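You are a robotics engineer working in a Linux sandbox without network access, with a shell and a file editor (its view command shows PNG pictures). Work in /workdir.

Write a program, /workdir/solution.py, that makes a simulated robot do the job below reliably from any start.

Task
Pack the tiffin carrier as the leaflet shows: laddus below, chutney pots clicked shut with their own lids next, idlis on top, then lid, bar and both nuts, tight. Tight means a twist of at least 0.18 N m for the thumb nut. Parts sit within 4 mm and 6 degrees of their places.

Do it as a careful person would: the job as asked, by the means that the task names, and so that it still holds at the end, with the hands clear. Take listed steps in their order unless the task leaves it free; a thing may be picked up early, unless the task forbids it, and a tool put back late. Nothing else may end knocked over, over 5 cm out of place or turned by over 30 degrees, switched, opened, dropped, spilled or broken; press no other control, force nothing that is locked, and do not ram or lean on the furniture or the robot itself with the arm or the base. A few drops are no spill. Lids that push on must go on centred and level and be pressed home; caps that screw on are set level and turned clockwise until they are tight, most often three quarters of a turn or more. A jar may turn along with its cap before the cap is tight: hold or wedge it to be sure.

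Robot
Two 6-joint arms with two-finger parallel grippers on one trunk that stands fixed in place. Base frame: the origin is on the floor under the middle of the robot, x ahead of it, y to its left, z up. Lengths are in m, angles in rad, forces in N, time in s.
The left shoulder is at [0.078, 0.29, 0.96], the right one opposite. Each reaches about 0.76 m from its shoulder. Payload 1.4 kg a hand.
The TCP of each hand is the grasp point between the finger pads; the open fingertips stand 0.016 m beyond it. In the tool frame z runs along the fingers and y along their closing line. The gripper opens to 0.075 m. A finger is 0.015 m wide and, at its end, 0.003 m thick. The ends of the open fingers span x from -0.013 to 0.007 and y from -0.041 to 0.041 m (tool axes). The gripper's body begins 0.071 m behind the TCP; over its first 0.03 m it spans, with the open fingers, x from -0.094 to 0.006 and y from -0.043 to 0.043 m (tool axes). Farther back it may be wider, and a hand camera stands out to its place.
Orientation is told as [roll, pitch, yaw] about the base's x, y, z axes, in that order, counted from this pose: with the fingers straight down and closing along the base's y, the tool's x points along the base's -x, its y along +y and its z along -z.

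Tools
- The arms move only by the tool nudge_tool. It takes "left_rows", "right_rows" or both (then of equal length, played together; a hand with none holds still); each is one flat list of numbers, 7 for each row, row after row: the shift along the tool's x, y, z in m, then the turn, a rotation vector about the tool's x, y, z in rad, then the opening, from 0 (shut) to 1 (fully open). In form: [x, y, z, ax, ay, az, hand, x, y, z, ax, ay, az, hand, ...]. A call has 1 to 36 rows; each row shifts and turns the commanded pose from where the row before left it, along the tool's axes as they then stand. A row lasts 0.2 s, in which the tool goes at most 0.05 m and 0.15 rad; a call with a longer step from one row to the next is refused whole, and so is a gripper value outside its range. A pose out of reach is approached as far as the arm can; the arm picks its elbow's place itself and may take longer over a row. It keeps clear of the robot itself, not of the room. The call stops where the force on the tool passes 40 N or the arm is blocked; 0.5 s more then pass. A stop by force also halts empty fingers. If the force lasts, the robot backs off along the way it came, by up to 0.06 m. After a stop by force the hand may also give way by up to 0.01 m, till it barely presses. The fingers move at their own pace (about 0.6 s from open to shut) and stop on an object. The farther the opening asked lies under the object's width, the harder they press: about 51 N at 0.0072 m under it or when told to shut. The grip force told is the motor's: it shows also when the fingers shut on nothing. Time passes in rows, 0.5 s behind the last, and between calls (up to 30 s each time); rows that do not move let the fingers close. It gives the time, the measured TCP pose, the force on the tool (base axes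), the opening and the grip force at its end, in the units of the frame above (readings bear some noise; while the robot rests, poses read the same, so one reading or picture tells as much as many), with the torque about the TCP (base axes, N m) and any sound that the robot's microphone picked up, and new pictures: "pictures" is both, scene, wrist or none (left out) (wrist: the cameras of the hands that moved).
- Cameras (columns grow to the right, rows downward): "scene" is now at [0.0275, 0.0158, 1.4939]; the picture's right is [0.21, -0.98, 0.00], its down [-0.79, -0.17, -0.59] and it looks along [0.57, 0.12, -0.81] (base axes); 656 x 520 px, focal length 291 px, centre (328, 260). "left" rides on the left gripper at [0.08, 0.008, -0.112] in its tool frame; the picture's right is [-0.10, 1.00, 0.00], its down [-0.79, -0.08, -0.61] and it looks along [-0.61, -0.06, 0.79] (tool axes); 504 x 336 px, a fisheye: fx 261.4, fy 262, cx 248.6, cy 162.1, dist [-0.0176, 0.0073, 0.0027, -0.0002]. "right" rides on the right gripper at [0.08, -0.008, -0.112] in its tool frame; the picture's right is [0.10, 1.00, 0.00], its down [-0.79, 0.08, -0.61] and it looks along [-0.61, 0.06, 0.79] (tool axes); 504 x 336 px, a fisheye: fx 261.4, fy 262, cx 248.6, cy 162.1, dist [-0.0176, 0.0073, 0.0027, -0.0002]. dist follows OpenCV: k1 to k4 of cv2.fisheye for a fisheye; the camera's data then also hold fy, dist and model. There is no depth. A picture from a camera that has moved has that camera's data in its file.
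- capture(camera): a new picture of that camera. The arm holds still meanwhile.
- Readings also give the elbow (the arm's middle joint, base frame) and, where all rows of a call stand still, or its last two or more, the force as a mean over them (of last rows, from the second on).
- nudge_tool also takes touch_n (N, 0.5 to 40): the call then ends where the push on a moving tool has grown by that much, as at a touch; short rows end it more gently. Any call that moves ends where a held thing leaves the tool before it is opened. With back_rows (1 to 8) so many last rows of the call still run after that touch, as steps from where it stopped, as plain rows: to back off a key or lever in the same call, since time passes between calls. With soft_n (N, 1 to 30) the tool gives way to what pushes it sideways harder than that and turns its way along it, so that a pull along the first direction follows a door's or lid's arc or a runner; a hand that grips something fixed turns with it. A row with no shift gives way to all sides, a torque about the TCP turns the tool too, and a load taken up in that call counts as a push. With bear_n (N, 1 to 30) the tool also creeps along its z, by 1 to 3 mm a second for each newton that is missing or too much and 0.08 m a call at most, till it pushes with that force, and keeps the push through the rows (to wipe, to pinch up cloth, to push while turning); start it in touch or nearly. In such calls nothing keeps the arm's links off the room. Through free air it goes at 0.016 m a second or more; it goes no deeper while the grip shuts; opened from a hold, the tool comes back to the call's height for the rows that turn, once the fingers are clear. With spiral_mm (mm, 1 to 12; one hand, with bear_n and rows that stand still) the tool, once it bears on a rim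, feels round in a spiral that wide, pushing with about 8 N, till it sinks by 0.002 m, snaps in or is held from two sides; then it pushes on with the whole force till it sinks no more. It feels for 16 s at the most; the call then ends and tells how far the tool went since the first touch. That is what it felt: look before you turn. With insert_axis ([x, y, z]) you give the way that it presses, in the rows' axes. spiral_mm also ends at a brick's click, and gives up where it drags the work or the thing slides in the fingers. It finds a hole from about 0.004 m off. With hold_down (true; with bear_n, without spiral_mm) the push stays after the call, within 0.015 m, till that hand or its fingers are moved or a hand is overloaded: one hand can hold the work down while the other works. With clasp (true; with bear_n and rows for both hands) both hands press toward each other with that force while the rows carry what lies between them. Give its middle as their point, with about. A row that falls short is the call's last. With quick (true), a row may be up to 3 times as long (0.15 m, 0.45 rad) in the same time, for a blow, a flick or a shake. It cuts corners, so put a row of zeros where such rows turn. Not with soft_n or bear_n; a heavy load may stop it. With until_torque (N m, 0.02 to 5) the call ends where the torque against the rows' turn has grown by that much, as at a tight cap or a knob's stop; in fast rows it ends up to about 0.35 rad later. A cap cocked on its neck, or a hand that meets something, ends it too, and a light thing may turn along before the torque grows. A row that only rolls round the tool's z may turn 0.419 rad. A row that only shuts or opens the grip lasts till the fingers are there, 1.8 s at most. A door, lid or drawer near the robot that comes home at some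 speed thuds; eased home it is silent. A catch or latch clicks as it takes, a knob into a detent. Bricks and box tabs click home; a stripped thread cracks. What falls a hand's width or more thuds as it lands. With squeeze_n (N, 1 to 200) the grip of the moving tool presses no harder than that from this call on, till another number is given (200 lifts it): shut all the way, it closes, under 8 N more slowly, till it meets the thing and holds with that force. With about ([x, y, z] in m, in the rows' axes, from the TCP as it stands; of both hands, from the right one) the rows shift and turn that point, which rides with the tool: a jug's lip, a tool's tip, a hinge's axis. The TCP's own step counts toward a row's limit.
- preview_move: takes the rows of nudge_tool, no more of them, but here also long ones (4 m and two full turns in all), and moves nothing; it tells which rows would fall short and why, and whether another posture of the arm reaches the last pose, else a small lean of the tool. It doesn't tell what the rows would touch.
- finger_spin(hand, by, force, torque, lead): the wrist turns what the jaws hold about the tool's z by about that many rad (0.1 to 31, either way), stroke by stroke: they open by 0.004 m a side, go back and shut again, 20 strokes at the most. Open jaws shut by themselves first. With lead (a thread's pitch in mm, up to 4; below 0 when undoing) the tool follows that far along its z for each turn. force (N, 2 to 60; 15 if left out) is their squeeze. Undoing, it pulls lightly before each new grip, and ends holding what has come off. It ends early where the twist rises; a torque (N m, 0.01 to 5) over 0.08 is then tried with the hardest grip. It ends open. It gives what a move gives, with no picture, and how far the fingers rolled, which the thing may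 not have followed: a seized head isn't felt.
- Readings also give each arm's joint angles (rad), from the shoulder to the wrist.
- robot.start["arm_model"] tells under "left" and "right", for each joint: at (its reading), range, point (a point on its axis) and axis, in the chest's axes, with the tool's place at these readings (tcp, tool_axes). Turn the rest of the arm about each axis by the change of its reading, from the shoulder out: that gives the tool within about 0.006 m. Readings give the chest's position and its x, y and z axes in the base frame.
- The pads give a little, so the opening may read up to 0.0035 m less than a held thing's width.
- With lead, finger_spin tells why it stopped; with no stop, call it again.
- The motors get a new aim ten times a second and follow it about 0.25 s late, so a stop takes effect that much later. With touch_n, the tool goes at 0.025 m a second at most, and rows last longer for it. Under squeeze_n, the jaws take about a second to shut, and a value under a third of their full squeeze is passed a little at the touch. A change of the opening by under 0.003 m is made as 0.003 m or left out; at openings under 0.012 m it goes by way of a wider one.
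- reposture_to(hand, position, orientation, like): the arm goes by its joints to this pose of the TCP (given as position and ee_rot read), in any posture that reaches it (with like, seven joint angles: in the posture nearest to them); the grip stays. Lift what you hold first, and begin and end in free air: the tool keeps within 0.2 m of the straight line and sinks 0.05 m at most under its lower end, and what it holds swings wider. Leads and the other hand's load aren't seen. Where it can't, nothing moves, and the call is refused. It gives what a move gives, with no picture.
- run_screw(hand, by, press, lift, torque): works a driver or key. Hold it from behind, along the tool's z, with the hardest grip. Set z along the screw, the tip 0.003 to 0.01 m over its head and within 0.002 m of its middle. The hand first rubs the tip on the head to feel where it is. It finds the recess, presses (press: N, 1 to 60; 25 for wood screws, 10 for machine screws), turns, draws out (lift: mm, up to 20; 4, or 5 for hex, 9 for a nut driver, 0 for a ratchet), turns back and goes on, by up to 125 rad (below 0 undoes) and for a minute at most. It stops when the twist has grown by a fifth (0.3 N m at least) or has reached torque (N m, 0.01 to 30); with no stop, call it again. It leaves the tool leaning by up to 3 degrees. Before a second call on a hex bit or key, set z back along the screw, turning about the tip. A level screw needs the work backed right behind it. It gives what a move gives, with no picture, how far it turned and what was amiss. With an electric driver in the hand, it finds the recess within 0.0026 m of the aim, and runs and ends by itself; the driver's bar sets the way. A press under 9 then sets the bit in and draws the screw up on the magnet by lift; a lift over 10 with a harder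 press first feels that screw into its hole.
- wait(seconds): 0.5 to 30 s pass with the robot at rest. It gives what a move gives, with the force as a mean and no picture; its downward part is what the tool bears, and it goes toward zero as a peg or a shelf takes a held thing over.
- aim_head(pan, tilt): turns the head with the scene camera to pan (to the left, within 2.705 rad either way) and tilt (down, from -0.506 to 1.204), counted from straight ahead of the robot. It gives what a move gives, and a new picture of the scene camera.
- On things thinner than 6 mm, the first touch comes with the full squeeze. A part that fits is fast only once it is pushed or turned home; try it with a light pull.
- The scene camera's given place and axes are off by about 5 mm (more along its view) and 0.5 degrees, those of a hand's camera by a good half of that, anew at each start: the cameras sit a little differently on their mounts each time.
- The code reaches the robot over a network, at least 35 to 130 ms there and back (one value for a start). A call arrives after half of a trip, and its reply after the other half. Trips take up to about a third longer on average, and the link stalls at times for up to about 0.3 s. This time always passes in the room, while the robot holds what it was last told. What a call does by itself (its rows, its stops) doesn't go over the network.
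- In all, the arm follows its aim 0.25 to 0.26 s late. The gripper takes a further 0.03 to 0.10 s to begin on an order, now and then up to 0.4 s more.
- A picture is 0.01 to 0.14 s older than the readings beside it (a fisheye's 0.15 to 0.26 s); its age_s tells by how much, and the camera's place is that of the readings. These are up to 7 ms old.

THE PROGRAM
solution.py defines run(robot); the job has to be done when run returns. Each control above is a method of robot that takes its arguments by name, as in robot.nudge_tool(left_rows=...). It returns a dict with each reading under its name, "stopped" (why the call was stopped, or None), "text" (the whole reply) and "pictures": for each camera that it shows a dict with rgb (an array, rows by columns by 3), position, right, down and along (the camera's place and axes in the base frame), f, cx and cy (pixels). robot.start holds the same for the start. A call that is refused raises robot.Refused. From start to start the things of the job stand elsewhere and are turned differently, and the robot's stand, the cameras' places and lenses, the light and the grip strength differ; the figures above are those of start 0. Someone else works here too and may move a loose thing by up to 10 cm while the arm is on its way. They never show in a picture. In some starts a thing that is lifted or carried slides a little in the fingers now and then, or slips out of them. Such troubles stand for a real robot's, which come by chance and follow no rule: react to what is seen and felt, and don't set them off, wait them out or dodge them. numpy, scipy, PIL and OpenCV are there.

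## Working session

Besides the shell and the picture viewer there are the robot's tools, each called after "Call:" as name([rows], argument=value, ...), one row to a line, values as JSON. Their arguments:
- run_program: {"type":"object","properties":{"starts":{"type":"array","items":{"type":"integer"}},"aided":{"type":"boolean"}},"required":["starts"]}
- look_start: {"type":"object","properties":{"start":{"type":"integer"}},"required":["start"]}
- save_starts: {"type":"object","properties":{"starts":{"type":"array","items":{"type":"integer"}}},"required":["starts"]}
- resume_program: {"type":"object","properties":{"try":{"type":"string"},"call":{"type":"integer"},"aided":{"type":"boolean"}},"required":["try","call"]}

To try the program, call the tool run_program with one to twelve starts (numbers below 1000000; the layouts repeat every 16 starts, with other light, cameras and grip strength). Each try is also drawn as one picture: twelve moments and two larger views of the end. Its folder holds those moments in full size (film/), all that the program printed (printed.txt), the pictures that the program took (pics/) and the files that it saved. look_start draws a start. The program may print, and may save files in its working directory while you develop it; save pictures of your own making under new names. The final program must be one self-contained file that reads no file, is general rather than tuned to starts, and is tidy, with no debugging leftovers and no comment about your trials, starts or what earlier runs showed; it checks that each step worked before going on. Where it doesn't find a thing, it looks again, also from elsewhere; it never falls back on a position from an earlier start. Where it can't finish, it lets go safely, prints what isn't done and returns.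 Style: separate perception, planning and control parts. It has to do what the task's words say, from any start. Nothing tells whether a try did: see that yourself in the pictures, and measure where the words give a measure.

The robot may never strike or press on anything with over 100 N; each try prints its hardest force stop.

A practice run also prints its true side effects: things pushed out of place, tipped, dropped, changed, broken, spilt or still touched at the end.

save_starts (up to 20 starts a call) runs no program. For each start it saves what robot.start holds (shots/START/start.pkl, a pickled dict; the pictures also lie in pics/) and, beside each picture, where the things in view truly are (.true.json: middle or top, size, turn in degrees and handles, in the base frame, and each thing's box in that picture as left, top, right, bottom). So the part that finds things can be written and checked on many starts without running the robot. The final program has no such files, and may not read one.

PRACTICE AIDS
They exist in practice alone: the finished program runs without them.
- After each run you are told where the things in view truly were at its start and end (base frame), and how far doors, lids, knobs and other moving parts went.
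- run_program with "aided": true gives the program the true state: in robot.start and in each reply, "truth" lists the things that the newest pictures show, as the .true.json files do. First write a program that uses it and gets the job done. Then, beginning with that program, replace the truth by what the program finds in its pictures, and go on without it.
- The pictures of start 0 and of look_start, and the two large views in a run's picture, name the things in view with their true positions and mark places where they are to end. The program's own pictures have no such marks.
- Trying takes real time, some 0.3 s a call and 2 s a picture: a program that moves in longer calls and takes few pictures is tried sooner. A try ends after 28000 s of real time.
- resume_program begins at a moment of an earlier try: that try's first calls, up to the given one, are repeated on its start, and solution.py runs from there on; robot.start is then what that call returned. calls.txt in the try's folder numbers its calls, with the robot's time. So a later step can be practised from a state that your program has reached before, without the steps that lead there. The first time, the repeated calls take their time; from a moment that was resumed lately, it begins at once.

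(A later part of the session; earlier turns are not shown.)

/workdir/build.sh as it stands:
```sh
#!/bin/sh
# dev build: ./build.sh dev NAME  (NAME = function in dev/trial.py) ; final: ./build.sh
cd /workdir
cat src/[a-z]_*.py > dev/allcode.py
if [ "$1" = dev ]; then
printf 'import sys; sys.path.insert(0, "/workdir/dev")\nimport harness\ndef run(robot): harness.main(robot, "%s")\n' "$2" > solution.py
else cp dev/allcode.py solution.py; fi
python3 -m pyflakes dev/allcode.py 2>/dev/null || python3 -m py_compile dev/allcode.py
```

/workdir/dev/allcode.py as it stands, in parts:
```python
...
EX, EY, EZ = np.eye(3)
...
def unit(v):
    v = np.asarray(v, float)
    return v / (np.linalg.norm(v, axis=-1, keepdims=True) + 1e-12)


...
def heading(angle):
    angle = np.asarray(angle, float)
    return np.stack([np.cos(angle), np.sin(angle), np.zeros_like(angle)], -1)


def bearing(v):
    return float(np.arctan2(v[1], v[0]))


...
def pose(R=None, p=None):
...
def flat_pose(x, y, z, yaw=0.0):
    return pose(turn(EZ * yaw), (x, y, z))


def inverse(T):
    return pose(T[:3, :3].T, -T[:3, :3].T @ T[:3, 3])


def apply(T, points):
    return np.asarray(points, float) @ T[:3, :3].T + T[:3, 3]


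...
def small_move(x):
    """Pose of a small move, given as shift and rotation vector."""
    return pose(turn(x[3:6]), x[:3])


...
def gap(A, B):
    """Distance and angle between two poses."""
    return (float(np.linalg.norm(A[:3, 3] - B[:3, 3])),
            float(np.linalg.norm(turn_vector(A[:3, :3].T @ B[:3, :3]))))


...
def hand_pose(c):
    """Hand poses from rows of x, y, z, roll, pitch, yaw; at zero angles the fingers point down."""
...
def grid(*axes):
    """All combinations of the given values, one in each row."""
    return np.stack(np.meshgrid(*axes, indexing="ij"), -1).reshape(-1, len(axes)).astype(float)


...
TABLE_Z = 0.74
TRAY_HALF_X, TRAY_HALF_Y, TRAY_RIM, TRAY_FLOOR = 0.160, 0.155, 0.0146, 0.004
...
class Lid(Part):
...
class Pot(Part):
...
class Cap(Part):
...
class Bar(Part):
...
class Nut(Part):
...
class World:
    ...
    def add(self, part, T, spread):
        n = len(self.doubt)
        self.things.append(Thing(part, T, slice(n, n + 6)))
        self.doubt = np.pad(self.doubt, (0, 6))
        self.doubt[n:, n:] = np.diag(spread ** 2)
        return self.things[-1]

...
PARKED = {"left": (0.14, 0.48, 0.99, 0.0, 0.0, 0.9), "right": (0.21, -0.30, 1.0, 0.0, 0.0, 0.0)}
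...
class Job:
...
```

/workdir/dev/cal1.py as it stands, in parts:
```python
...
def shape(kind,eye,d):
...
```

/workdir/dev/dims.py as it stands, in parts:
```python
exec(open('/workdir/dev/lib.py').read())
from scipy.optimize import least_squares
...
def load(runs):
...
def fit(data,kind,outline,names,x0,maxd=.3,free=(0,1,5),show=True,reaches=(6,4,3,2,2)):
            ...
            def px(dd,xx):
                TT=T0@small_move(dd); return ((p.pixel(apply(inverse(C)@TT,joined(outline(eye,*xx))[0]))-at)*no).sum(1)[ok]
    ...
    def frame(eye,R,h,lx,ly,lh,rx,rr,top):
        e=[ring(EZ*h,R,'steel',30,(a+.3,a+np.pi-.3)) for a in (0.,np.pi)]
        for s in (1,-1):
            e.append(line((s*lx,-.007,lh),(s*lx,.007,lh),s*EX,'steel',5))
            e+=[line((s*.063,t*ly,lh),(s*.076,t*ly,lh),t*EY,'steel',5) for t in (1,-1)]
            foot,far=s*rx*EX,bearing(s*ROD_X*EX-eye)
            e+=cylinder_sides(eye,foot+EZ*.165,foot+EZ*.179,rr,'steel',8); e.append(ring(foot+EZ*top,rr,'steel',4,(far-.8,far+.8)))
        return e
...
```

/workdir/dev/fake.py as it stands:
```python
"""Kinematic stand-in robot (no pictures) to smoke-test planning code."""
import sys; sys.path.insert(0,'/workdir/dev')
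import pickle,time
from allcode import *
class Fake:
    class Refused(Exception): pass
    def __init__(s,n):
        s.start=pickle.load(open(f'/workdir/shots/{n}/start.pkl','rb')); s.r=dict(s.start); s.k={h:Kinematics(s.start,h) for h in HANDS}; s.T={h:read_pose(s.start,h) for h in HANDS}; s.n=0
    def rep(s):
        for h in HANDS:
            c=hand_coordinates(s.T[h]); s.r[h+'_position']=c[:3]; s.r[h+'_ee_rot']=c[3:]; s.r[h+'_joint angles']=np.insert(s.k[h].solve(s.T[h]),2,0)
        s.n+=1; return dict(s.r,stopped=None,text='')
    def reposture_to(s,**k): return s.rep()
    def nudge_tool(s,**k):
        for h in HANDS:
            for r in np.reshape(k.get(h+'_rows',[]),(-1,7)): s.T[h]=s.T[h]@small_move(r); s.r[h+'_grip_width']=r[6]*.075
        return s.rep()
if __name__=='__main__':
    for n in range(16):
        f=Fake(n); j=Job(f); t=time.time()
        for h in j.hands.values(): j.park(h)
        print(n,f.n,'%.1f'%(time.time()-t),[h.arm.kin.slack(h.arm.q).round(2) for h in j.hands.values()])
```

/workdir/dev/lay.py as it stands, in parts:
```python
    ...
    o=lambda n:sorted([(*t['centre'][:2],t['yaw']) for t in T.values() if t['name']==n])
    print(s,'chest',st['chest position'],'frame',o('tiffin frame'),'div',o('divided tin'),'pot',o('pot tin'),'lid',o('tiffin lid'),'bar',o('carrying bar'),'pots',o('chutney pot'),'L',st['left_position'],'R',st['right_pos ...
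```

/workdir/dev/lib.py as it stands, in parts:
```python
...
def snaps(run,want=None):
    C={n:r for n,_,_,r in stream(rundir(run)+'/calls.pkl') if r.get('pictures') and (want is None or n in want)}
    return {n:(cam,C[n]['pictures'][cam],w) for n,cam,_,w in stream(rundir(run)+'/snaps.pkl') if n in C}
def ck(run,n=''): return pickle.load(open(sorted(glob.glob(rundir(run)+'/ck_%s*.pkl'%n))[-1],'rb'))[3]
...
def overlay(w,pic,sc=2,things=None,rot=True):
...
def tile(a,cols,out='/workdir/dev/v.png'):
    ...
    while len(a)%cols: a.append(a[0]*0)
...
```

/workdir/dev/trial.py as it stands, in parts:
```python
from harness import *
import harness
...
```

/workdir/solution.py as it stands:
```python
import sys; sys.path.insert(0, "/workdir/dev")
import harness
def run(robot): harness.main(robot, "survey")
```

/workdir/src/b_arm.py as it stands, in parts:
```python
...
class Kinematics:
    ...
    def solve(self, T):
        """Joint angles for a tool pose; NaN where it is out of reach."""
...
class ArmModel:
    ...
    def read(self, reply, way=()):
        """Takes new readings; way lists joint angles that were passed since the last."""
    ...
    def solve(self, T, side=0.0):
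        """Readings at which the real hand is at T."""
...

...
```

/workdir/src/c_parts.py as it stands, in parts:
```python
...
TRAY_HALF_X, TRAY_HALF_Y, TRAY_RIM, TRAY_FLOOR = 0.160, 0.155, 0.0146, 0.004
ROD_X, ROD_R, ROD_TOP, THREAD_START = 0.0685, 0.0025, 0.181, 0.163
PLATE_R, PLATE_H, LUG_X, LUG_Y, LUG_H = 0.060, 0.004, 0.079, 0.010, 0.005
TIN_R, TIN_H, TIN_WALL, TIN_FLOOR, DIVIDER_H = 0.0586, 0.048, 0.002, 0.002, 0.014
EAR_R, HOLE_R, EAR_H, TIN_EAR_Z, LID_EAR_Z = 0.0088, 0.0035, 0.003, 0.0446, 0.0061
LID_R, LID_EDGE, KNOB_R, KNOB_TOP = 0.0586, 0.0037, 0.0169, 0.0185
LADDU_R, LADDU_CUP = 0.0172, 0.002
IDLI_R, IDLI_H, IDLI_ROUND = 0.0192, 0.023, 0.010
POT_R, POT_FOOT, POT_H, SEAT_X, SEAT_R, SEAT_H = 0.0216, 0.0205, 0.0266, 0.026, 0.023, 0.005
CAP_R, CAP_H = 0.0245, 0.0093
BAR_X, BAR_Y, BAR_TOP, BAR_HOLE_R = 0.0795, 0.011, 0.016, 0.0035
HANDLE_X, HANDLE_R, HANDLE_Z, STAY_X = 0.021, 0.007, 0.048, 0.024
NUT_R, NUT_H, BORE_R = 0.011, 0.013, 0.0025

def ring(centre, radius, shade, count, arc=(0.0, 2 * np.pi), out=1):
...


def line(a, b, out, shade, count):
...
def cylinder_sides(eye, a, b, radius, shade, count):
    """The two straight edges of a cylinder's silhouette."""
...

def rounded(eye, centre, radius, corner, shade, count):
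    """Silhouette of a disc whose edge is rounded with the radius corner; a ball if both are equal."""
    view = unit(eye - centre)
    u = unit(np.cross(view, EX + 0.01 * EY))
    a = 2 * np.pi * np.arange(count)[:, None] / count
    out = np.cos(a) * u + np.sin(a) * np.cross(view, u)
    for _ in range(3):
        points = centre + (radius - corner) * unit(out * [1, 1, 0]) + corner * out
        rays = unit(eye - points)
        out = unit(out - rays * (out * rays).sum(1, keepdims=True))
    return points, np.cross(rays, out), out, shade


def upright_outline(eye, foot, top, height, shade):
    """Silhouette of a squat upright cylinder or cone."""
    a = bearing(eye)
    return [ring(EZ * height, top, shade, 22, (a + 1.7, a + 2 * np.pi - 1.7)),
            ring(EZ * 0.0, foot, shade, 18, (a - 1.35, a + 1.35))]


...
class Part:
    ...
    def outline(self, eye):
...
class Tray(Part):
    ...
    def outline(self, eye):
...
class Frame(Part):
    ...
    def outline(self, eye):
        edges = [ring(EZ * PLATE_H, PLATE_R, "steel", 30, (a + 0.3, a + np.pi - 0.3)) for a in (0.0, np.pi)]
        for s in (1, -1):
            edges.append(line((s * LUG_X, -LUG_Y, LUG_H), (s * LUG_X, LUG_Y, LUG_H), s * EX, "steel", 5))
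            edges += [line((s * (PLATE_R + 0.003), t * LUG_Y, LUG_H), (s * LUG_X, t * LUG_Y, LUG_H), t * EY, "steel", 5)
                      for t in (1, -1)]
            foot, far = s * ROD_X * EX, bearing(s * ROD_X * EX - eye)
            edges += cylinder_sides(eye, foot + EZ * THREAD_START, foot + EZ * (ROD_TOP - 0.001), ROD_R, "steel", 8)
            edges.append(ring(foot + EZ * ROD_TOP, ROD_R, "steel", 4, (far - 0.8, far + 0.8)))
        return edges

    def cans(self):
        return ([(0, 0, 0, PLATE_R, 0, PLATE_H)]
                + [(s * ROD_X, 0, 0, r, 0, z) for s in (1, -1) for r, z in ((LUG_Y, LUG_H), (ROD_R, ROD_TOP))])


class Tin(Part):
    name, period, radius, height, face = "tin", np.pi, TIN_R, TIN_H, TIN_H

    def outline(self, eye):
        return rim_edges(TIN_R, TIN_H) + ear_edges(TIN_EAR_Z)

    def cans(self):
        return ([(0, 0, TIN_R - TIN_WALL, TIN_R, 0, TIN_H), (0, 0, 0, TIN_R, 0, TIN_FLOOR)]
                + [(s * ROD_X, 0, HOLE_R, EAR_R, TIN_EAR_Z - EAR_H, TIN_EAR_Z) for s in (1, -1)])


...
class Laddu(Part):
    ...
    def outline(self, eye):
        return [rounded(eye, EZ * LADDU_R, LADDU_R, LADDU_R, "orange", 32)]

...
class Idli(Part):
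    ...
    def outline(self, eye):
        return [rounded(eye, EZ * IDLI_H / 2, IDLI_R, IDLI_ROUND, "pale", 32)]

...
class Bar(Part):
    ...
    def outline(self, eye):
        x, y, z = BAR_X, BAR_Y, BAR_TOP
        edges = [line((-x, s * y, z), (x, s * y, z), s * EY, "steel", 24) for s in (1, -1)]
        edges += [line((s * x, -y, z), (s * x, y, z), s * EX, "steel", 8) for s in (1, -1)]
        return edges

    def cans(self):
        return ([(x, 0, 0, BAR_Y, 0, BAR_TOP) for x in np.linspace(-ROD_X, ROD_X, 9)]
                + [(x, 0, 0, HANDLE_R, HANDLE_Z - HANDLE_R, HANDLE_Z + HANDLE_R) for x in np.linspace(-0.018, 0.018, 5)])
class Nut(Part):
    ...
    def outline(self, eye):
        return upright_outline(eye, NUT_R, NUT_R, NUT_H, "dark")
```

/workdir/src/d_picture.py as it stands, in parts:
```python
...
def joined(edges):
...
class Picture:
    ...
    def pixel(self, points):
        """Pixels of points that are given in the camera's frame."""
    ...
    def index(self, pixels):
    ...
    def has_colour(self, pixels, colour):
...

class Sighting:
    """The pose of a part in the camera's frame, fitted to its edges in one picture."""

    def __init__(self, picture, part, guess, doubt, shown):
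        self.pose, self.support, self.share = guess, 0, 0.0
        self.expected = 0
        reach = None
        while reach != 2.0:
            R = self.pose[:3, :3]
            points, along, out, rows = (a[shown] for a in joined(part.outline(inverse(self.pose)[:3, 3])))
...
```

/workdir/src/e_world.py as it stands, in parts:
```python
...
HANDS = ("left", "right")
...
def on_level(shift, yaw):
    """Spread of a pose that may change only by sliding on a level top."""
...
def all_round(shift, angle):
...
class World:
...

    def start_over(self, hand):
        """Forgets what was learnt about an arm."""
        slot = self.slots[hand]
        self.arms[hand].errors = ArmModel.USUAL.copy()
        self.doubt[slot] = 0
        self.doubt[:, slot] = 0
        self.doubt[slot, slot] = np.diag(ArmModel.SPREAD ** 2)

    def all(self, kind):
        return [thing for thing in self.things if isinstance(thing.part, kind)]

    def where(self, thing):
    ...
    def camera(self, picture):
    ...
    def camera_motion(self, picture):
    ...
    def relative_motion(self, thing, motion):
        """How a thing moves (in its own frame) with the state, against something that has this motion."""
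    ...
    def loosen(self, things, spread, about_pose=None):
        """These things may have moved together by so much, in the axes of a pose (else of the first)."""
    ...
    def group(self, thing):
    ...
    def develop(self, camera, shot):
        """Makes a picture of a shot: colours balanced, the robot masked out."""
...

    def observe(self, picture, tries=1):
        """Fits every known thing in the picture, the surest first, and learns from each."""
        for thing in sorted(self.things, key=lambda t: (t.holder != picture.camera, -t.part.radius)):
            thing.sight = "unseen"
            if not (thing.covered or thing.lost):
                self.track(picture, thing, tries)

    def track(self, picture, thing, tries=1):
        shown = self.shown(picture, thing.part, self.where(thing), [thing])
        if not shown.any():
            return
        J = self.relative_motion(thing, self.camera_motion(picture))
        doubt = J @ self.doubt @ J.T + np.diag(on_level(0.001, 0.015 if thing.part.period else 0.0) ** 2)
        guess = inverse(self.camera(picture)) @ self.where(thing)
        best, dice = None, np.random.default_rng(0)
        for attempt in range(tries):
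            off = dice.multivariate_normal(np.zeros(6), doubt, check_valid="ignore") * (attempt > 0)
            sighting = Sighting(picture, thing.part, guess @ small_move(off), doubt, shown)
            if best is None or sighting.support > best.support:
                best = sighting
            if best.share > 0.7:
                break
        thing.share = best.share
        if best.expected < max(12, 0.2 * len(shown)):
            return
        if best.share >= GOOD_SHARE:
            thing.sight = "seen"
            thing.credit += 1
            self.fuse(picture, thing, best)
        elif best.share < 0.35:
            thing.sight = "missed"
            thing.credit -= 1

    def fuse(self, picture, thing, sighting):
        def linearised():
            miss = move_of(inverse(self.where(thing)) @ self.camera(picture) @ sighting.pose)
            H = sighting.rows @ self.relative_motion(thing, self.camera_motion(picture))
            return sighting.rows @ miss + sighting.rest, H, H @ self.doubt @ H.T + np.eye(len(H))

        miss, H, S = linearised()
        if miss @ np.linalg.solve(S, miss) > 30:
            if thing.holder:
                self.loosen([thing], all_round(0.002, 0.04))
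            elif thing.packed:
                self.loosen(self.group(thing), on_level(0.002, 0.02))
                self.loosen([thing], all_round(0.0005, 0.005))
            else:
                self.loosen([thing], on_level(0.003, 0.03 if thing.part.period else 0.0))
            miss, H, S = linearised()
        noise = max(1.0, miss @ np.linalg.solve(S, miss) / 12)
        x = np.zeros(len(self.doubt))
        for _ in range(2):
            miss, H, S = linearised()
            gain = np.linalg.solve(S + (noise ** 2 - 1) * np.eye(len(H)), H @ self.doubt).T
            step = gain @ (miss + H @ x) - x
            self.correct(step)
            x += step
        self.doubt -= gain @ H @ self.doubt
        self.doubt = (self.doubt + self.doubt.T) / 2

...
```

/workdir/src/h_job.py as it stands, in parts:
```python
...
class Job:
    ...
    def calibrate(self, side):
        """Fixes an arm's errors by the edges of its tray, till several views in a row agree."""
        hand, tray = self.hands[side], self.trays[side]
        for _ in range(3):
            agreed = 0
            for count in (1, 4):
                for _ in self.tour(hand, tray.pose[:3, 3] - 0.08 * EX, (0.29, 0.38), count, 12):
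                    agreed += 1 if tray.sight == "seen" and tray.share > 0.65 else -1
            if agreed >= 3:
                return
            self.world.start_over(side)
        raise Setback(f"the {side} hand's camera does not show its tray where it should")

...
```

View /workdir/dev/v.png

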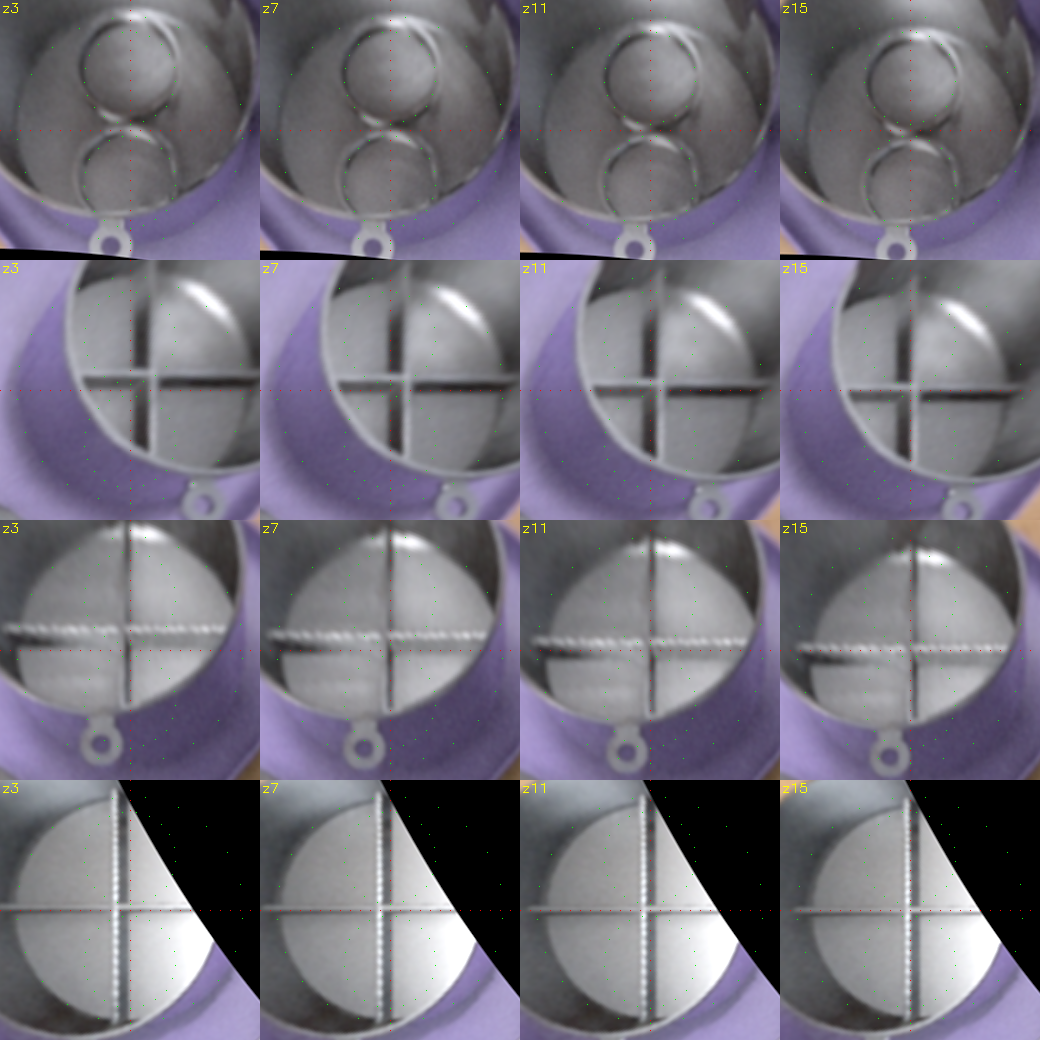

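```bash
cd /workdir
python3 - <<'E'
import re
p='src/c_parts.py'; s=open(p).read()
s=s.replace('''ROD_X, ROD_R, ROD_TOP, THREAD_START = 0.0685, 0.0025, 0.181, 0.163
PLATE_R, PLATE_H, LUG_X, LUG_Y, LUG_H = 0.060, 0.004, 0.079, 0.010, 0.005
TIN_R, TIN_H, TIN_WALL, TIN_FLOOR, DIVIDER_H = 0.0586, 0.048, 0.002, 0.002, 0.014
EAR_R, HOLE_R, EAR_H, TIN_EAR_Z, LID_EAR_Z = 0.0088, 0.0035, 0.003, 0.0446, 0.0061''','''ROD_X, ROD_R, ROD_TOP, THREAD_START = 0.0685, 0.0029, 0.181, 0.161
PLATE_R, PLATE_H, LUG_X, LUG_Y = 0.0603, 0.005, 0.079, 0.012
TIN_R, TIN_H, TIN_WALL, TIN_FLOOR, TIN_FOOT, DIVIDER_H = 0.0586, 0.048, 0.002, 0.005, 0.003, 0.017
EAR_R, HOLE_R, EAR_H, TIN_EAR_Z, LID_EAR_Z = 0.0088, 0.0035, 0.003, 0.0446, 0.0061''')
s=s.replace('''IDLI_R, IDLI_H, IDLI_ROUND = 0.0192, 0.023, 0.010
POT_R, POT_FOOT, POT_H, SEAT_X, SEAT_R, SEAT_H = 0.0216, 0.0205, 0.0266, 0.026, 0.023, 0.005
CAP_R, CAP_H = 0.0245, 0.0093
BAR_X, BAR_Y, BAR_TOP, BAR_HOLE_R = 0.0795, 0.011, 0.016, 0.0035
HANDLE_X, HANDLE_R, HANDLE_Z, STAY_X = 0.021, 0.007, 0.048, 0.024
NUT_R, NUT_H, BORE_R = 0.011, 0.013, 0.0025''','''IDLI_R, IDLI_H = 0.0192, 0.023
POT_R, POT_FOOT, POT_H, SEAT_X, SEAT_R, SEAT_H = 0.0215, 0.0207, 0.0266, 0.027, 0.024, 0.009
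CAP_R, CAP_H = 0.0244, 0.010
BAR_X, BAR_Y, BAR_TOP, BAR_HOLE_R = 0.0788, 0.0107, 0.016, 0.0036
HANDLE_X, HANDLE_R, HANDLE_Z, STAY_X = 0.021, 0.007, 0.048, 0.024
NUT_R, NUT_H, BORE_R = 0.0129, 0.014, 0.003''')
a=s.index('def rounded('); b=s.index('def upright_outline')
s=s[:a]+'''def ovoid(eye, radius, height, shade, count):
    """Silhouette of a ball that may be flattened."""
    radii = np.array([radius, radius, height / 2])
    view = (eye - EZ * height / 2) / radii
    cosine = 1 / max(np.linalg.norm(view), 1.0)
    u = unit(np.cross(view, EX + 0.01 * EY))
    a = 2 * np.pi * np.arange(count)[:, None] / count
    out = cosine * unit(view) + np.sqrt(1 - cosine ** 2) * (np.cos(a) * u + np.sin(a) * np.cross(unit(view), u))
    return EZ * height / 2 + out * radii, unit(np.cross(view, out) * radii), unit(out / radii), shade


'''+s[b:]
s=s.replace('[rounded(eye, EZ * LADDU_R, LADDU_R, LADDU_R, "orange", 32)]','[ovoid(eye, LADDU_R, 2 * LADDU_R, "orange", 32)]')
s=s.replace('[rounded(eye, EZ * IDLI_H / 2, IDLI_R, IDLI_ROUND, "pale", 32)]','[ovoid(eye, IDLI_R, IDLI_H, "pale", 32)]')
a=s.index('        edges = [ring(EZ * PLATE_H'); b=s.index('class Tin(')
s=s[:a]+'''        edges = [ring(EZ * PLATE_H, PLATE_R, "steel", 30, (a + 0.3, a + np.pi - 0.3)) for a in (0.0, np.pi)]
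        for s in (1, -1):
            near, end, foot = (np.array([s * x, 0, PLATE_H]) for x in (PLATE_R + 0.003, LUG_X, ROD_X))
            edges.append(line(end - 0.009 * EY, end + 0.009 * EY, s * EX, "steel", 5))
            edges += [line(near + t * LUG_Y * EY, end + t * LUG_Y * EY, t * EY, "steel", 5) for t in (1, -1)]
            thread, tip = (foot + EZ * (z - PLATE_H) for z in (THREAD_START, ROD_TOP))
            edges += cylinder_sides(eye, thread + 0.002 * EZ, tip - 0.002 * EZ, ROD_R, "steel", 8)
            edges.append(ring(tip, 0.7 * ROD_R, "steel", 3, bearing(foot - eye) + np.array([-0.6, 0.6])))
        return edges

    def cans(self):
        return ([(0, 0, 0, PLATE_R, 0, PLATE_H)]
                + [(s * ROD_X, 0, 0, r, 0, z) for s in (1, -1) for r, z in ((LUG_Y, PLATE_H), (ROD_R, ROD_TOP))])


'''+s[b:]
s=s.replace('''        edges += [line((s * x, -y, z), (s * x, y, z), s * EX, "steel", 8) for s in (1, -1)]
        return edges
''','''        edges += [line((s * x, -y, z), (s * x, y, z), s * EX, "steel", 8) for s in (1, -1)]
        edges += [ring(np.array([s * ROD_X, 0, z]), BAR_HOLE_R, "dark", 10) for s in (1, -1)]
        ends = [np.array([s * 0.8 * HANDLE_X, 0, HANDLE_Z]) for s in (1, -1)]
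        return edges + cylinder_sides(eye, *ends, HANDLE_R, "dark", 8)
''')
s=s.replace('''        return upright_outline(eye, NUT_R, NUT_R, NUT_H, "dark")''','''        a = bearing(eye)
        return [ring(EZ * NUT_H, NUT_R, "steel", 22, (a + 1.3, a + 2 * np.pi - 1.3)),
                ring(EZ * NUT_H, BORE_R, "dark", 10), ring(EZ * 0.0, NUT_R, "dark", 10, (a - 1.2, a + 1.2))]''')
open(p,'w').write(s)

p='src/e_world.py'; s=open(p).read()
a=s.index('    def start_over('); b=s.index('    def all(')
s=s[:a]+'''    def state(self):
        return (self.doubt.copy(), self.scene_error, [arm.errors.copy() for arm in self.arms.values()],
                [thing.pose for thing in self.things])

    def restore(self, state):
        """Forgets what was learnt since that state."""
        self.doubt, self.scene_error = state[0].copy(), state[1]
        for arm, errors in zip(self.arms.values(), state[2]):
            arm.errors = errors.copy()
        for thing, T in zip(self.things, state[3]):
            thing.pose = T

'''+s[b:]
a=s.index('    def observe('); b=s.index('        thing.share = best.share')
s=s[:a]+'''    def observe(self, picture, tries=1):
        """Fits every known thing in the picture, the surest first, and learns from each."""
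        for thing in sorted(self.things, key=lambda t: (t.holder != picture.camera, -t.part.radius)):
            thing.sight = "unseen"
            if not (thing.covered or thing.lost):
                self.track(picture, thing, tries)

    def track(self, picture, thing, tries=1):
        shown = self.shown(picture, thing.part, self.where(thing), [thing])
        if not shown.any():
            return
        J = self.relative_motion(thing, self.camera_motion(picture))
        doubt = J @ self.doubt @ J.T + np.diag(on_level(0.001, 0.015 if thing.part.period else 0.0) ** 2)
        guess = inverse(self.camera(picture)) @ self.where(thing)
        if isinstance(thing.part, Tray) and np.trace(doubt[:3, :3]) > 0.005 ** 2:
            guess, doubt = rough_tray_pose(picture, guess, doubt)
        best, dice = None, np.random.default_rng(0)
        for attempt in range(tries):
            off = dice.multivariate_normal(np.zeros(6), doubt, check_valid="ignore") * (attempt > 0)
            sighting = Sighting(picture, thing.part, guess @ small_move(off), doubt, shown)
            if best is None or sighting.support > best.support:
                best = sighting
            if best.share > 0.7:
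                break
'''+s[b:]
s=s.replace('''                self.loosen(self.group(thing), on_level(0.002, 0.02))
                self.loosen([thing], all_round(0.0005, 0.005))
            else:
''','''                self.loosen(self.group(thing), on_level(0.002, 0.02))
                self.loosen([thing], all_round(0.0005, 0.005) * (not isinstance(thing.part, Frame)))
            elif not isinstance(thing.part, Tray):
''')
open(p,'w').write(s)

p='src/d_picture.py'; s=open(p).read()
s=s.replace('''class Sighting:
''','''def rough_tray_pose(picture, guess, doubt):
    """The pose near a poor guess that has purple inside the tray's rim and wood round it, and its doubt."""
    points, _, out, _ = joined(Tray().outline(None))
    pixels = np.moveaxis(np.indices(picture.free.shape)[::-1], 0, -1)
    signs = (np.float32(picture.has_colour(pixels, "purple")) - picture.has_colour(pixels, "wood")) * picture.free
    dice, best, spread = np.random.default_rng(0), np.zeros(6), 1.5 * doubt
    for margin in (0.024, 0.016, 0.010, 0.007, 0.005, 0.004):
        offs = dice.multivariate_normal(best, spread, 700, check_valid="ignore")
        R = Rotation.from_rotvec(offs[:, 3:]).as_matrix().transpose(0, 2, 1)
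        scores = -0.002 * (offs @ np.linalg.pinv(doubt) * offs).sum(1)
        for k in (-1.0, -0.4, 0.4, 1.0):
            seen = apply(guess, (points + k * margin * out) @ R + offs[:, None, :3])
            scores -= np.sign(k) * signs[picture.index(picture.pixel(seen))].mean(1) / 4
        elite = offs[np.argsort(-scores)[:35]]
        best, spread = elite.mean(0), 1.5 * np.cov(elite.T) + 0.002 * doubt
    return guess @ small_move(best), spread + 0.01 * doubt


class Sighting:
''')
open(p,'w').write(s)

p='src/h_job.py'; s=open(p).read()
s=s.replace('''        for _ in range(3):
            agreed = 0
''','''        before = self.world.state()
        for _ in range(3):
            agreed = 0
''').replace("0.38), count, 12)","0.38), count, 3)").replace("self.world.start_over(side)","self.world.restore(before)")
open(p,'w').write(s)
E
./build.sh dev survey; cat > /tmp/a.py <<'E'
exec(open('/workdir/dev/dims.py').read().split("if __name__")[0])
data=load(['011_start1','011_start11','011_start6'])
fit(data,Idli,lambda eye,r,h:[ovoid(eye,r,h,'pale',32)],'r h',[19.2,23],.28)
import time
ims=[]
for run in ('007_start0','007_start6','008_start6','011_start6','011_start1','011_start11'):
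    try: S=snaps(run)
    except Exception as e: print(run,e); continue
    final=S[max(S)][2]
    for hand in HANDS:
        ns=[n for n in S if S[n][0]==hand][:3]
        if not ns: continue
        w=S[ns[0]][2]
        for t in w.things: t.credit=getattr(t,'credit',0)
        out=[]
        for n in ns:
            w2=S[n][2]
            for h in HANDS: w.arms[h].q,w.arms[h].side=w2.arms[h].q,w2.arms[h].side
            p=w.develop(hand,S[n][1]); c0=w.camera(p); t0=time.time(); w.observe(p,3); g=gap(c0,w.camera(p))
            out.append('%d: %.0fmm %.1fdeg %s %.1fs'%(n,g[0]*1e3,np.degrees(g[1]),[int(t.share*100) for t in w.things[:3] if t.sight!='unseen'],time.time()-t0))
            if hand=='left' and n==ns[0]: ims.append(overlay(w,p,1,w.things[:3]))
        print(run,hand,out)
tile(ims,3)
E
python3 /tmp/a.py
```

```text
Idli 62 views: r=19.03(0.03) h=29.67(0.20)
   share by edge [77]Traceback (most recent call last):
  File "/tmp/a.py", line 9, in <module>
    final=S[max(S)][2]
            ~~~^^^
ValueError: max() iterable argument is empty
```

View /workdir/dev/v.png

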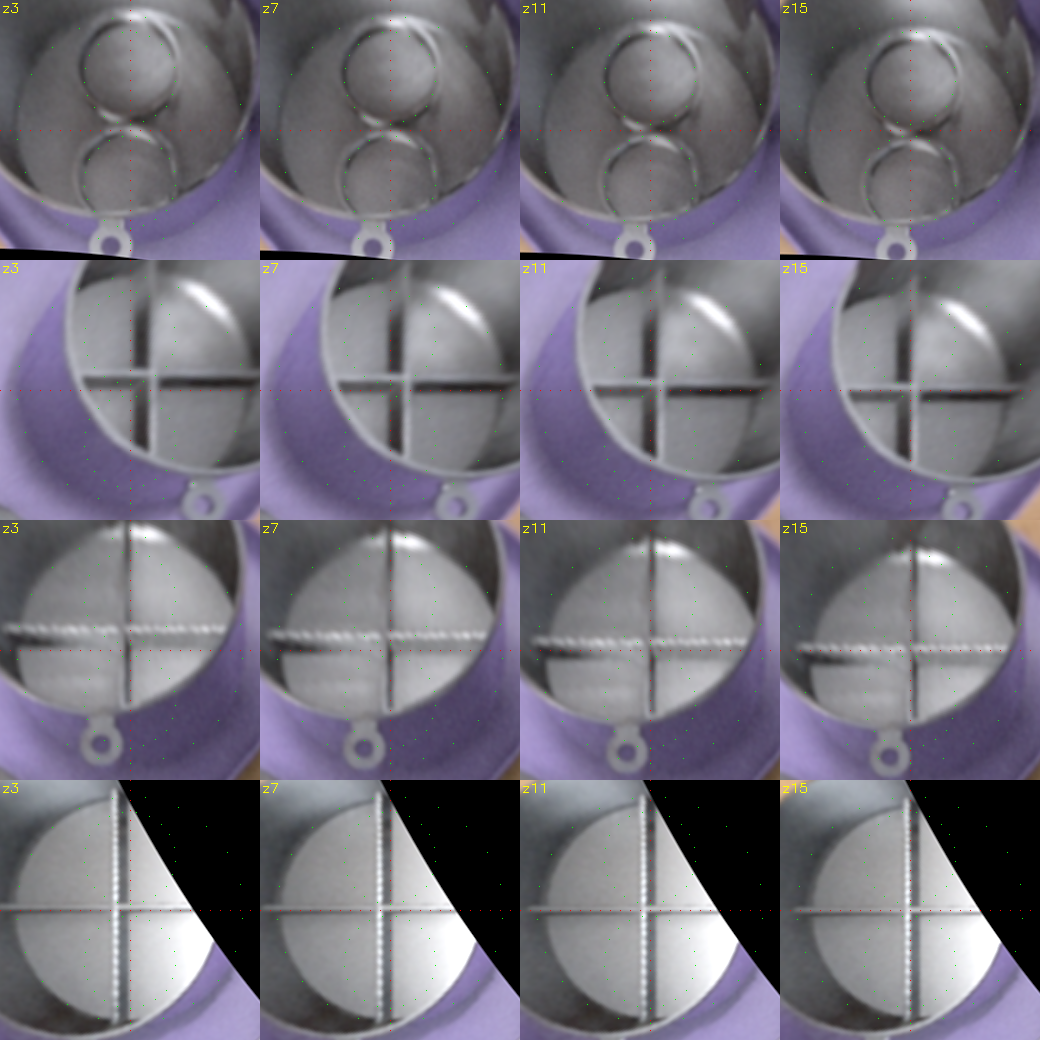

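```bash
cd /workdir && cat > /tmp/a.py <<'E'
exec(open('/workdir/dev/dims.py').read().split("if __name__")[0])
data=load(['011_start1','011_start11','011_start6'])
c=[]
for run,n,p,w in data:
    C=w.camera(p)
    for t in w.all(Idli):
        d=C[:3,3]-t.pose[:3,3]; el=np.arcsin(d[2]/np.linalg.norm(d))
        if t.sight=='seen' and np.linalg.norm(d)<.26:
            v=unit(d); u=unit(np.cross(EZ,v)); up=np.cross(v,u); g=np.arange(-.03,.03,.00033)
            P=t.pose[:3,3]+EZ*.0115-g[:,None,None]*up+g[None,:,None]*u; px=np.float32(p.pixel(apply(inverse(C),P)))
            im=cv2.remap(p.rgb,px[...,0],px[...,1],cv2.INTER_CUBIC); im=np.clip(im[...,::-1],0,255).astype(np.uint8).copy()
            X=apply(t.pose,ovoid(d,IDLI_R,IDLI_H,'pale',32)[0])-t.pose[:3,3]-EZ*.0115
            for x in X: im[int((.03-x@up)/.00033),int((.03+x@u)/.00033)]=(0,0,255)
            cv2.putText(im,'%.2f'%el,(2,12),0,.45,(0,255,255),1); c.append((el,im))
c.sort(key=lambda a:a[0]); print(len(c)); top=np.hstack([a[1] for a in c[::len(c)//8][:8]])
import time
ims=[]
for run in ('007_start6','008_start6','011_start6','011_start1','011_start11'):
    S=snaps(run)
    for hand in HANDS:
        ns=[n for n in S if S[n][0]==hand][:3]
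        if not ns: continue
        w=S[ns[0]][2]
        for t in w.things: t.credit=getattr(t,'credit',0)
        out=[]
        for n in ns:
            w2=S[n][2]
            for h in HANDS: w.arms[h].q,w.arms[h].side=w2.arms[h].q,w2.arms[h].side
            p=w.develop(hand,S[n][1]); c0=w.camera(p); t0=time.time(); w.observe(p,3); g=gap(c0,w.camera(p))
            out.append('%d: %.0fmm %.1fdeg %s %.1fs'%(n,g[0]*1e3,np.degrees(g[1]),[int(t.share*100) for t in w.things[:3] if t.sight!='unseen'],time.time()-t0))
            if hand=='left' and n==ns[0]: ims.append(overlay(w,p,1,w.things[:3]))
        print(run,hand,out)
tile(ims,3); im=cv2.imread('/workdir/dev/v.png'); cv2.imwrite('/workdir/dev/v.png',np.vstack([np.pad(top,((0,0),(0,im.shape[1]-top.shape[1]),(0,0))),im]))
E
python3 /tmp/a.py
```

```text
41
008_start6 left ['38: 4mm 2.7deg [78, 75] 0.3s', '40: 1mm 0.2deg [73, 74] 0.0s', '42: 2mm 0.3deg [62] 0.2s']
008_start6 right ['7: 4mm 4.9deg [93, 89] 0.2s', '9: 1mm 0.3deg [92, 82] 0.0s', '11: 3mm 0.4deg [96] 0.2s']
011_start6 left ['59: 7mm 2.7deg [80, 68] 0.2s', '61: 1mm 0.1deg [83, 71] 0.0s', '63: 1mm 0.2deg [68] 0.2s']
011_start6 right ['7: 5mm 4.9deg [98, 78] 0.2s', '9: 1mm 0.3deg [91, 84] 0.0s', '11: 3mm 0.3deg [91] 0.2s']
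011_start1 left ['42: 17mm 3.8deg [78] 0.2s', '44: 1mm 0.3deg [79] 0.0s', '46: 3mm 0.9deg [76] 0.2s']
011_start1 right ['7: 18mm 3.9deg [97, 98] 0.2s', '9: 1mm 0.2deg [98, 98] 0.0s', '11: 6mm 0.3deg [98, 75] 0.2s']
011_start11 left ['37: 9mm 1.6deg [81, 77] 0.2s', '39: 2mm 0.2deg [82, 78] 0.0s', '41: 3mm 0.5deg [69] 0.2s']
011_start11 right ['7: 9mm 1.2deg [90, 74] 0.2s', '9: 1mm 0.2deg [91, 82] 0.0s', '11: 2mm 1.0deg [70, 91] 0.2s']
```

View /workdir/dev/v.png

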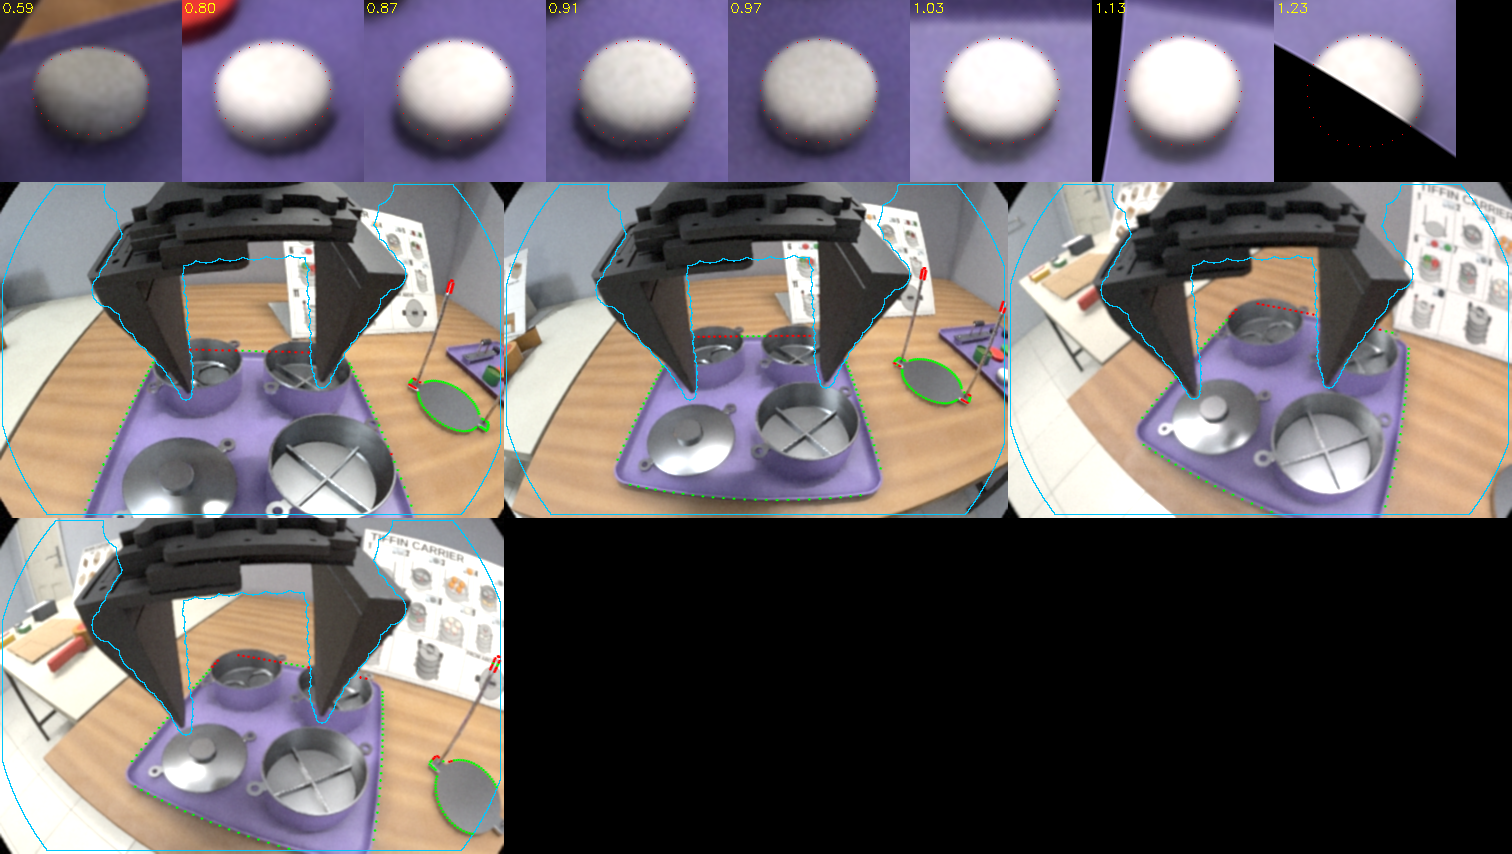

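```bash
cd /workdir && python3 - <<'E'
p='src/c_parts.py'; s=open(p).read()
a=s.index('def ovoid('); b=s.index('def upright_outline')
s=s[:a]+'''def rounded(eye, radius, height, shade, count, arc=np.pi):
    """Silhouette of a ball, or of a disc with a round edge, up to an angle either side of its top."""
    centre = EZ * height / 2
    view = unit(eye - centre)
    side = unit(np.cross(EZ + 0.001 * EX, view))
    a = arc * (2 * np.arange(count)[:, None] + 1 - count) / count
    out = np.cos(a) * np.cross(view, side) + np.sin(a) * side
    for _ in range(3):
        points = centre + (radius - height / 2) * unit(out * [1, 1, 0]) + height / 2 * out
        rays = unit(eye - points)
        out = unit(out - rays * (out * rays).sum(1, keepdims=True))
    return points, np.cross(rays, out), out, shade


'''+s[b:]
s=s.replace('[ovoid(eye, LADDU_R, 2 * LADDU_R, "orange", 32)]','[rounded(eye, LADDU_R, 2 * LADDU_R, "orange", 32)]')
s=s.replace('[ovoid(eye, IDLI_R, IDLI_H, "pale", 32)]','[rounded(eye, IDLI_R, IDLI_H, "pale", 30, 2.3)]')
open(p,'w').write(s)
E
./build.sh dev survey; cat > /tmp/a.py <<'E'
exec(open('/workdir/dev/dims.py').read().split("if __name__")[0])
data=load(['011_start1','011_start11','011_start6'])
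fit(data,Idli,lambda eye,r,h:[rounded(eye,r,h,'pale',30,2.3)],'r h',[19.2,23],.28)
for run in ('011_start1','011_start11','011_start6'):
    w=ck(run).world
    for a in w.arms.values(): print(a.hand,*(a.errors*1e3).round(1).reshape(6,6)[[0,1,2,5]])
print(w.arms['left'].kin.limits, w.arms['left'].kin.wrist, w.arms['left'].kin.links, w.arms['left'].kin.zero, w.arms['left'].kin.sign)
E
python3 /tmp/a.py
```

```text
Idli 64 views: r=19.17(0.03) h=23.92(0.32)
   share by edge [94]
left [  5.4  17.9  12.2 -30.2  -7.9  49.2] [-16.1   1.7   0.9   3.  -24.3   6.4] [ 0.   0.  -0.7  4.8  5.2  0. ] [-2.2  2.1 -1.4  1.6  4.6  3.9]
right [ -2.4   1.1   8.2 -59.3 -22.   -7.5] [-23.1  -2.2  -1.5  -5.2 -19.9   2.5] [ 0.   0.9 -1.1  7.4  3.1  0. ] [-0.3  5.5  1.3  1.5  2.7  2. ]
left [ -2.9   1.3  -0.9 -13.3  -5.5  -6.4] [-10.    2.3  -3.6  -1.7 -22.7   6.3] [0.  0.9 0.7 8.1 4.  0. ] [-1.7 -0.9  4.9  1.7  4.8  4.2]
right [  4.7   7.9  -1.7   2.3 -15.3   1.3] [ -2.1  -1.3  -5.   -1.4 -17.2   2.1] [ 0.   0.5 -0.6  6.8  2.9  0. ] [ 3.4 -0.8  3.3 -1.5  5.7  3.3]
left [  3.1  31.2  -5.3 -42.6  19.2  -6.1] [-10.1  -5.7   8.8   3.3  -7.7   4.8] [ 0.  -1.1  1.6  0.5  8.6  0. ] [-0.4 -1.1 -0.6  2.   6.   4.7]
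right [  2.   -3.1  -4.1 -59.7 -26.6  -9.5] [-14.8  -5.5  -2.8   1.4 -15.9  -6.3] [ 0.   0.9 -0.2  6.9 10.2  0. ] [-1.7  1.1  0.8 -3.7 -0.9 -0.5]
[[-2.58  3.02]
 [-1.54  2.06]
 [ 0.03  3.05]
 [-1.54  1.54]
 [ 0.03  3.11]
 [-2.06  2.06]] [-0.04 -0.   -0.17] [np.float64(0.019958456854175872), np.float64(0.26402395724630745), np.float64(0.2522120932865829), np.float64(0.07401003843881362)] [ 0.    0.   -1.81 -1.33 -1.57 -0.  ] [-1.  1.  1.  1.  1.  1.]
```

```bash
cd /workdir && cat > dev/synth.py <<'E'
exec(open('/workdir/dev/lib.py').read())
import json
from fake import Fake
def synth(s,back=-0.018):
    f=Fake(s); j=Job(f); w=j.world; T={}
    for a in w.arms.values(): a.errors[6]=back; a.errors[10]=-.02; a.errors[3]=-.02; a.errors[1]=.01
    for fn in glob.glob(f'/workdir/shots/{s}/pics/*.true.json'):
        for t in json.load(open(fn))['things']: T[(t['name'],tuple(t['centre']))]=t
    o=lambda n:sorted([(*t['centre'][:2],np.radians(t['yaw'])) for t in T.values() if t['name']==n])
    z=TABLE_Z+TRAY_FLOOR; sp=np.zeros(6)
    four=o('divided tin')+o('pot tin')+o('tiffin lid'); c=np.mean(four,0); d=np.array(four[1])-four[0]
    j.trays={'left':w.add(Tray(),flat_pose(c[0],c[1],TABLE_Z,np.arctan2(d[1],d[0])),sp)}
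    pots=np.array(o('chutney pot')); yaw=pots[0,2]+np.pi/2; c=pots.mean(0)[:2]-.036*heading(yaw)[:2]; R=flat_pose(*c,TABLE_Z,yaw); j.trays['right']=w.add(Tray(),R,sp)
    j.frame=w.add(Frame(),flat_pose(*o('tiffin frame')[0][:2],TABLE_Z,o('tiffin frame')[0][2]),sp); j.frame.packed=True
    for k,(x,y,a) in enumerate(four): w.add(Tin() if k<3 else Lid(),flat_pose(x,y,z,a),sp)
    at=lambda x,y,dz=0,a=0:R@flat_pose(x,y,TRAY_FLOOR+dz,a)
    for y in (.108,.036,-.036,-.108): w.add(Laddu(),at(-.108,y,.002),sp); w.add(Idli(),at(-.036,y),sp)
    for p,y in ((Pot('green'),.108),(Cap('red'),.036),(Cap('green'),-.036),(Pot('red'),-.108)): w.add(p,at(.036,y),sp)
    w.add(Bar(),at(.108,.048,0,np.pi/2),sp); w.add(Nut(),at(.122,-.063),sp); w.add(Nut(),at(.104,-.119),sp)
    j.planner.unknown_top=TABLE_Z
    for h in HANDS: w.arms[h].q=w.arms[h].solve(hand_pose(PARKED[h]))
    return j
if __name__=='__main__':
    ims=[]
    for s in range(16):
        j=synth(s); w=j.world; st=j.robot.start; p=w.develop('scene',st['pictures']['scene']); p.free[:]=1
        x=np.arange(.75,.1,-.002); y=np.arange(.7,-.6,-.002)[::1]; P=grid(x,y,[TABLE_Z]).reshape(len(x),len(y),3)
        px=np.float32(p.pixel(apply(inverse(p.stated),P))); im=cv2.remap(np.ascontiguousarray(st['pictures']['scene']['rgb'][...,::-1]),px[...,0],px[...,1],cv2.INTER_LINEAR)
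        uv=lambda q:(int((.7-q[1])/.002),int((.75-q[0])/.002))
        for t in j.trays.values(): cv2.polylines(im,[np.array([uv(apply(t.pose,[a*.16,b*.155,0])) for a,b in ((1,1),(1,-1),(-1,-1),(-1,1))])],True,(0,255,0))
        for sy in (.3,-.3): cv2.circle(im,uv((.06,sy)),int(.42/.002),(0,255,255))
        cv2.putText(im,str(s),(5,30),0,1,(0,0,255),2); ims.append(cv2.resize(im,None,fx=.58,fy=.58,interpolation=cv2.INTER_AREA))
    tile(ims,4)
E
python3 dev/synth.py
```

```text
(no output)
```

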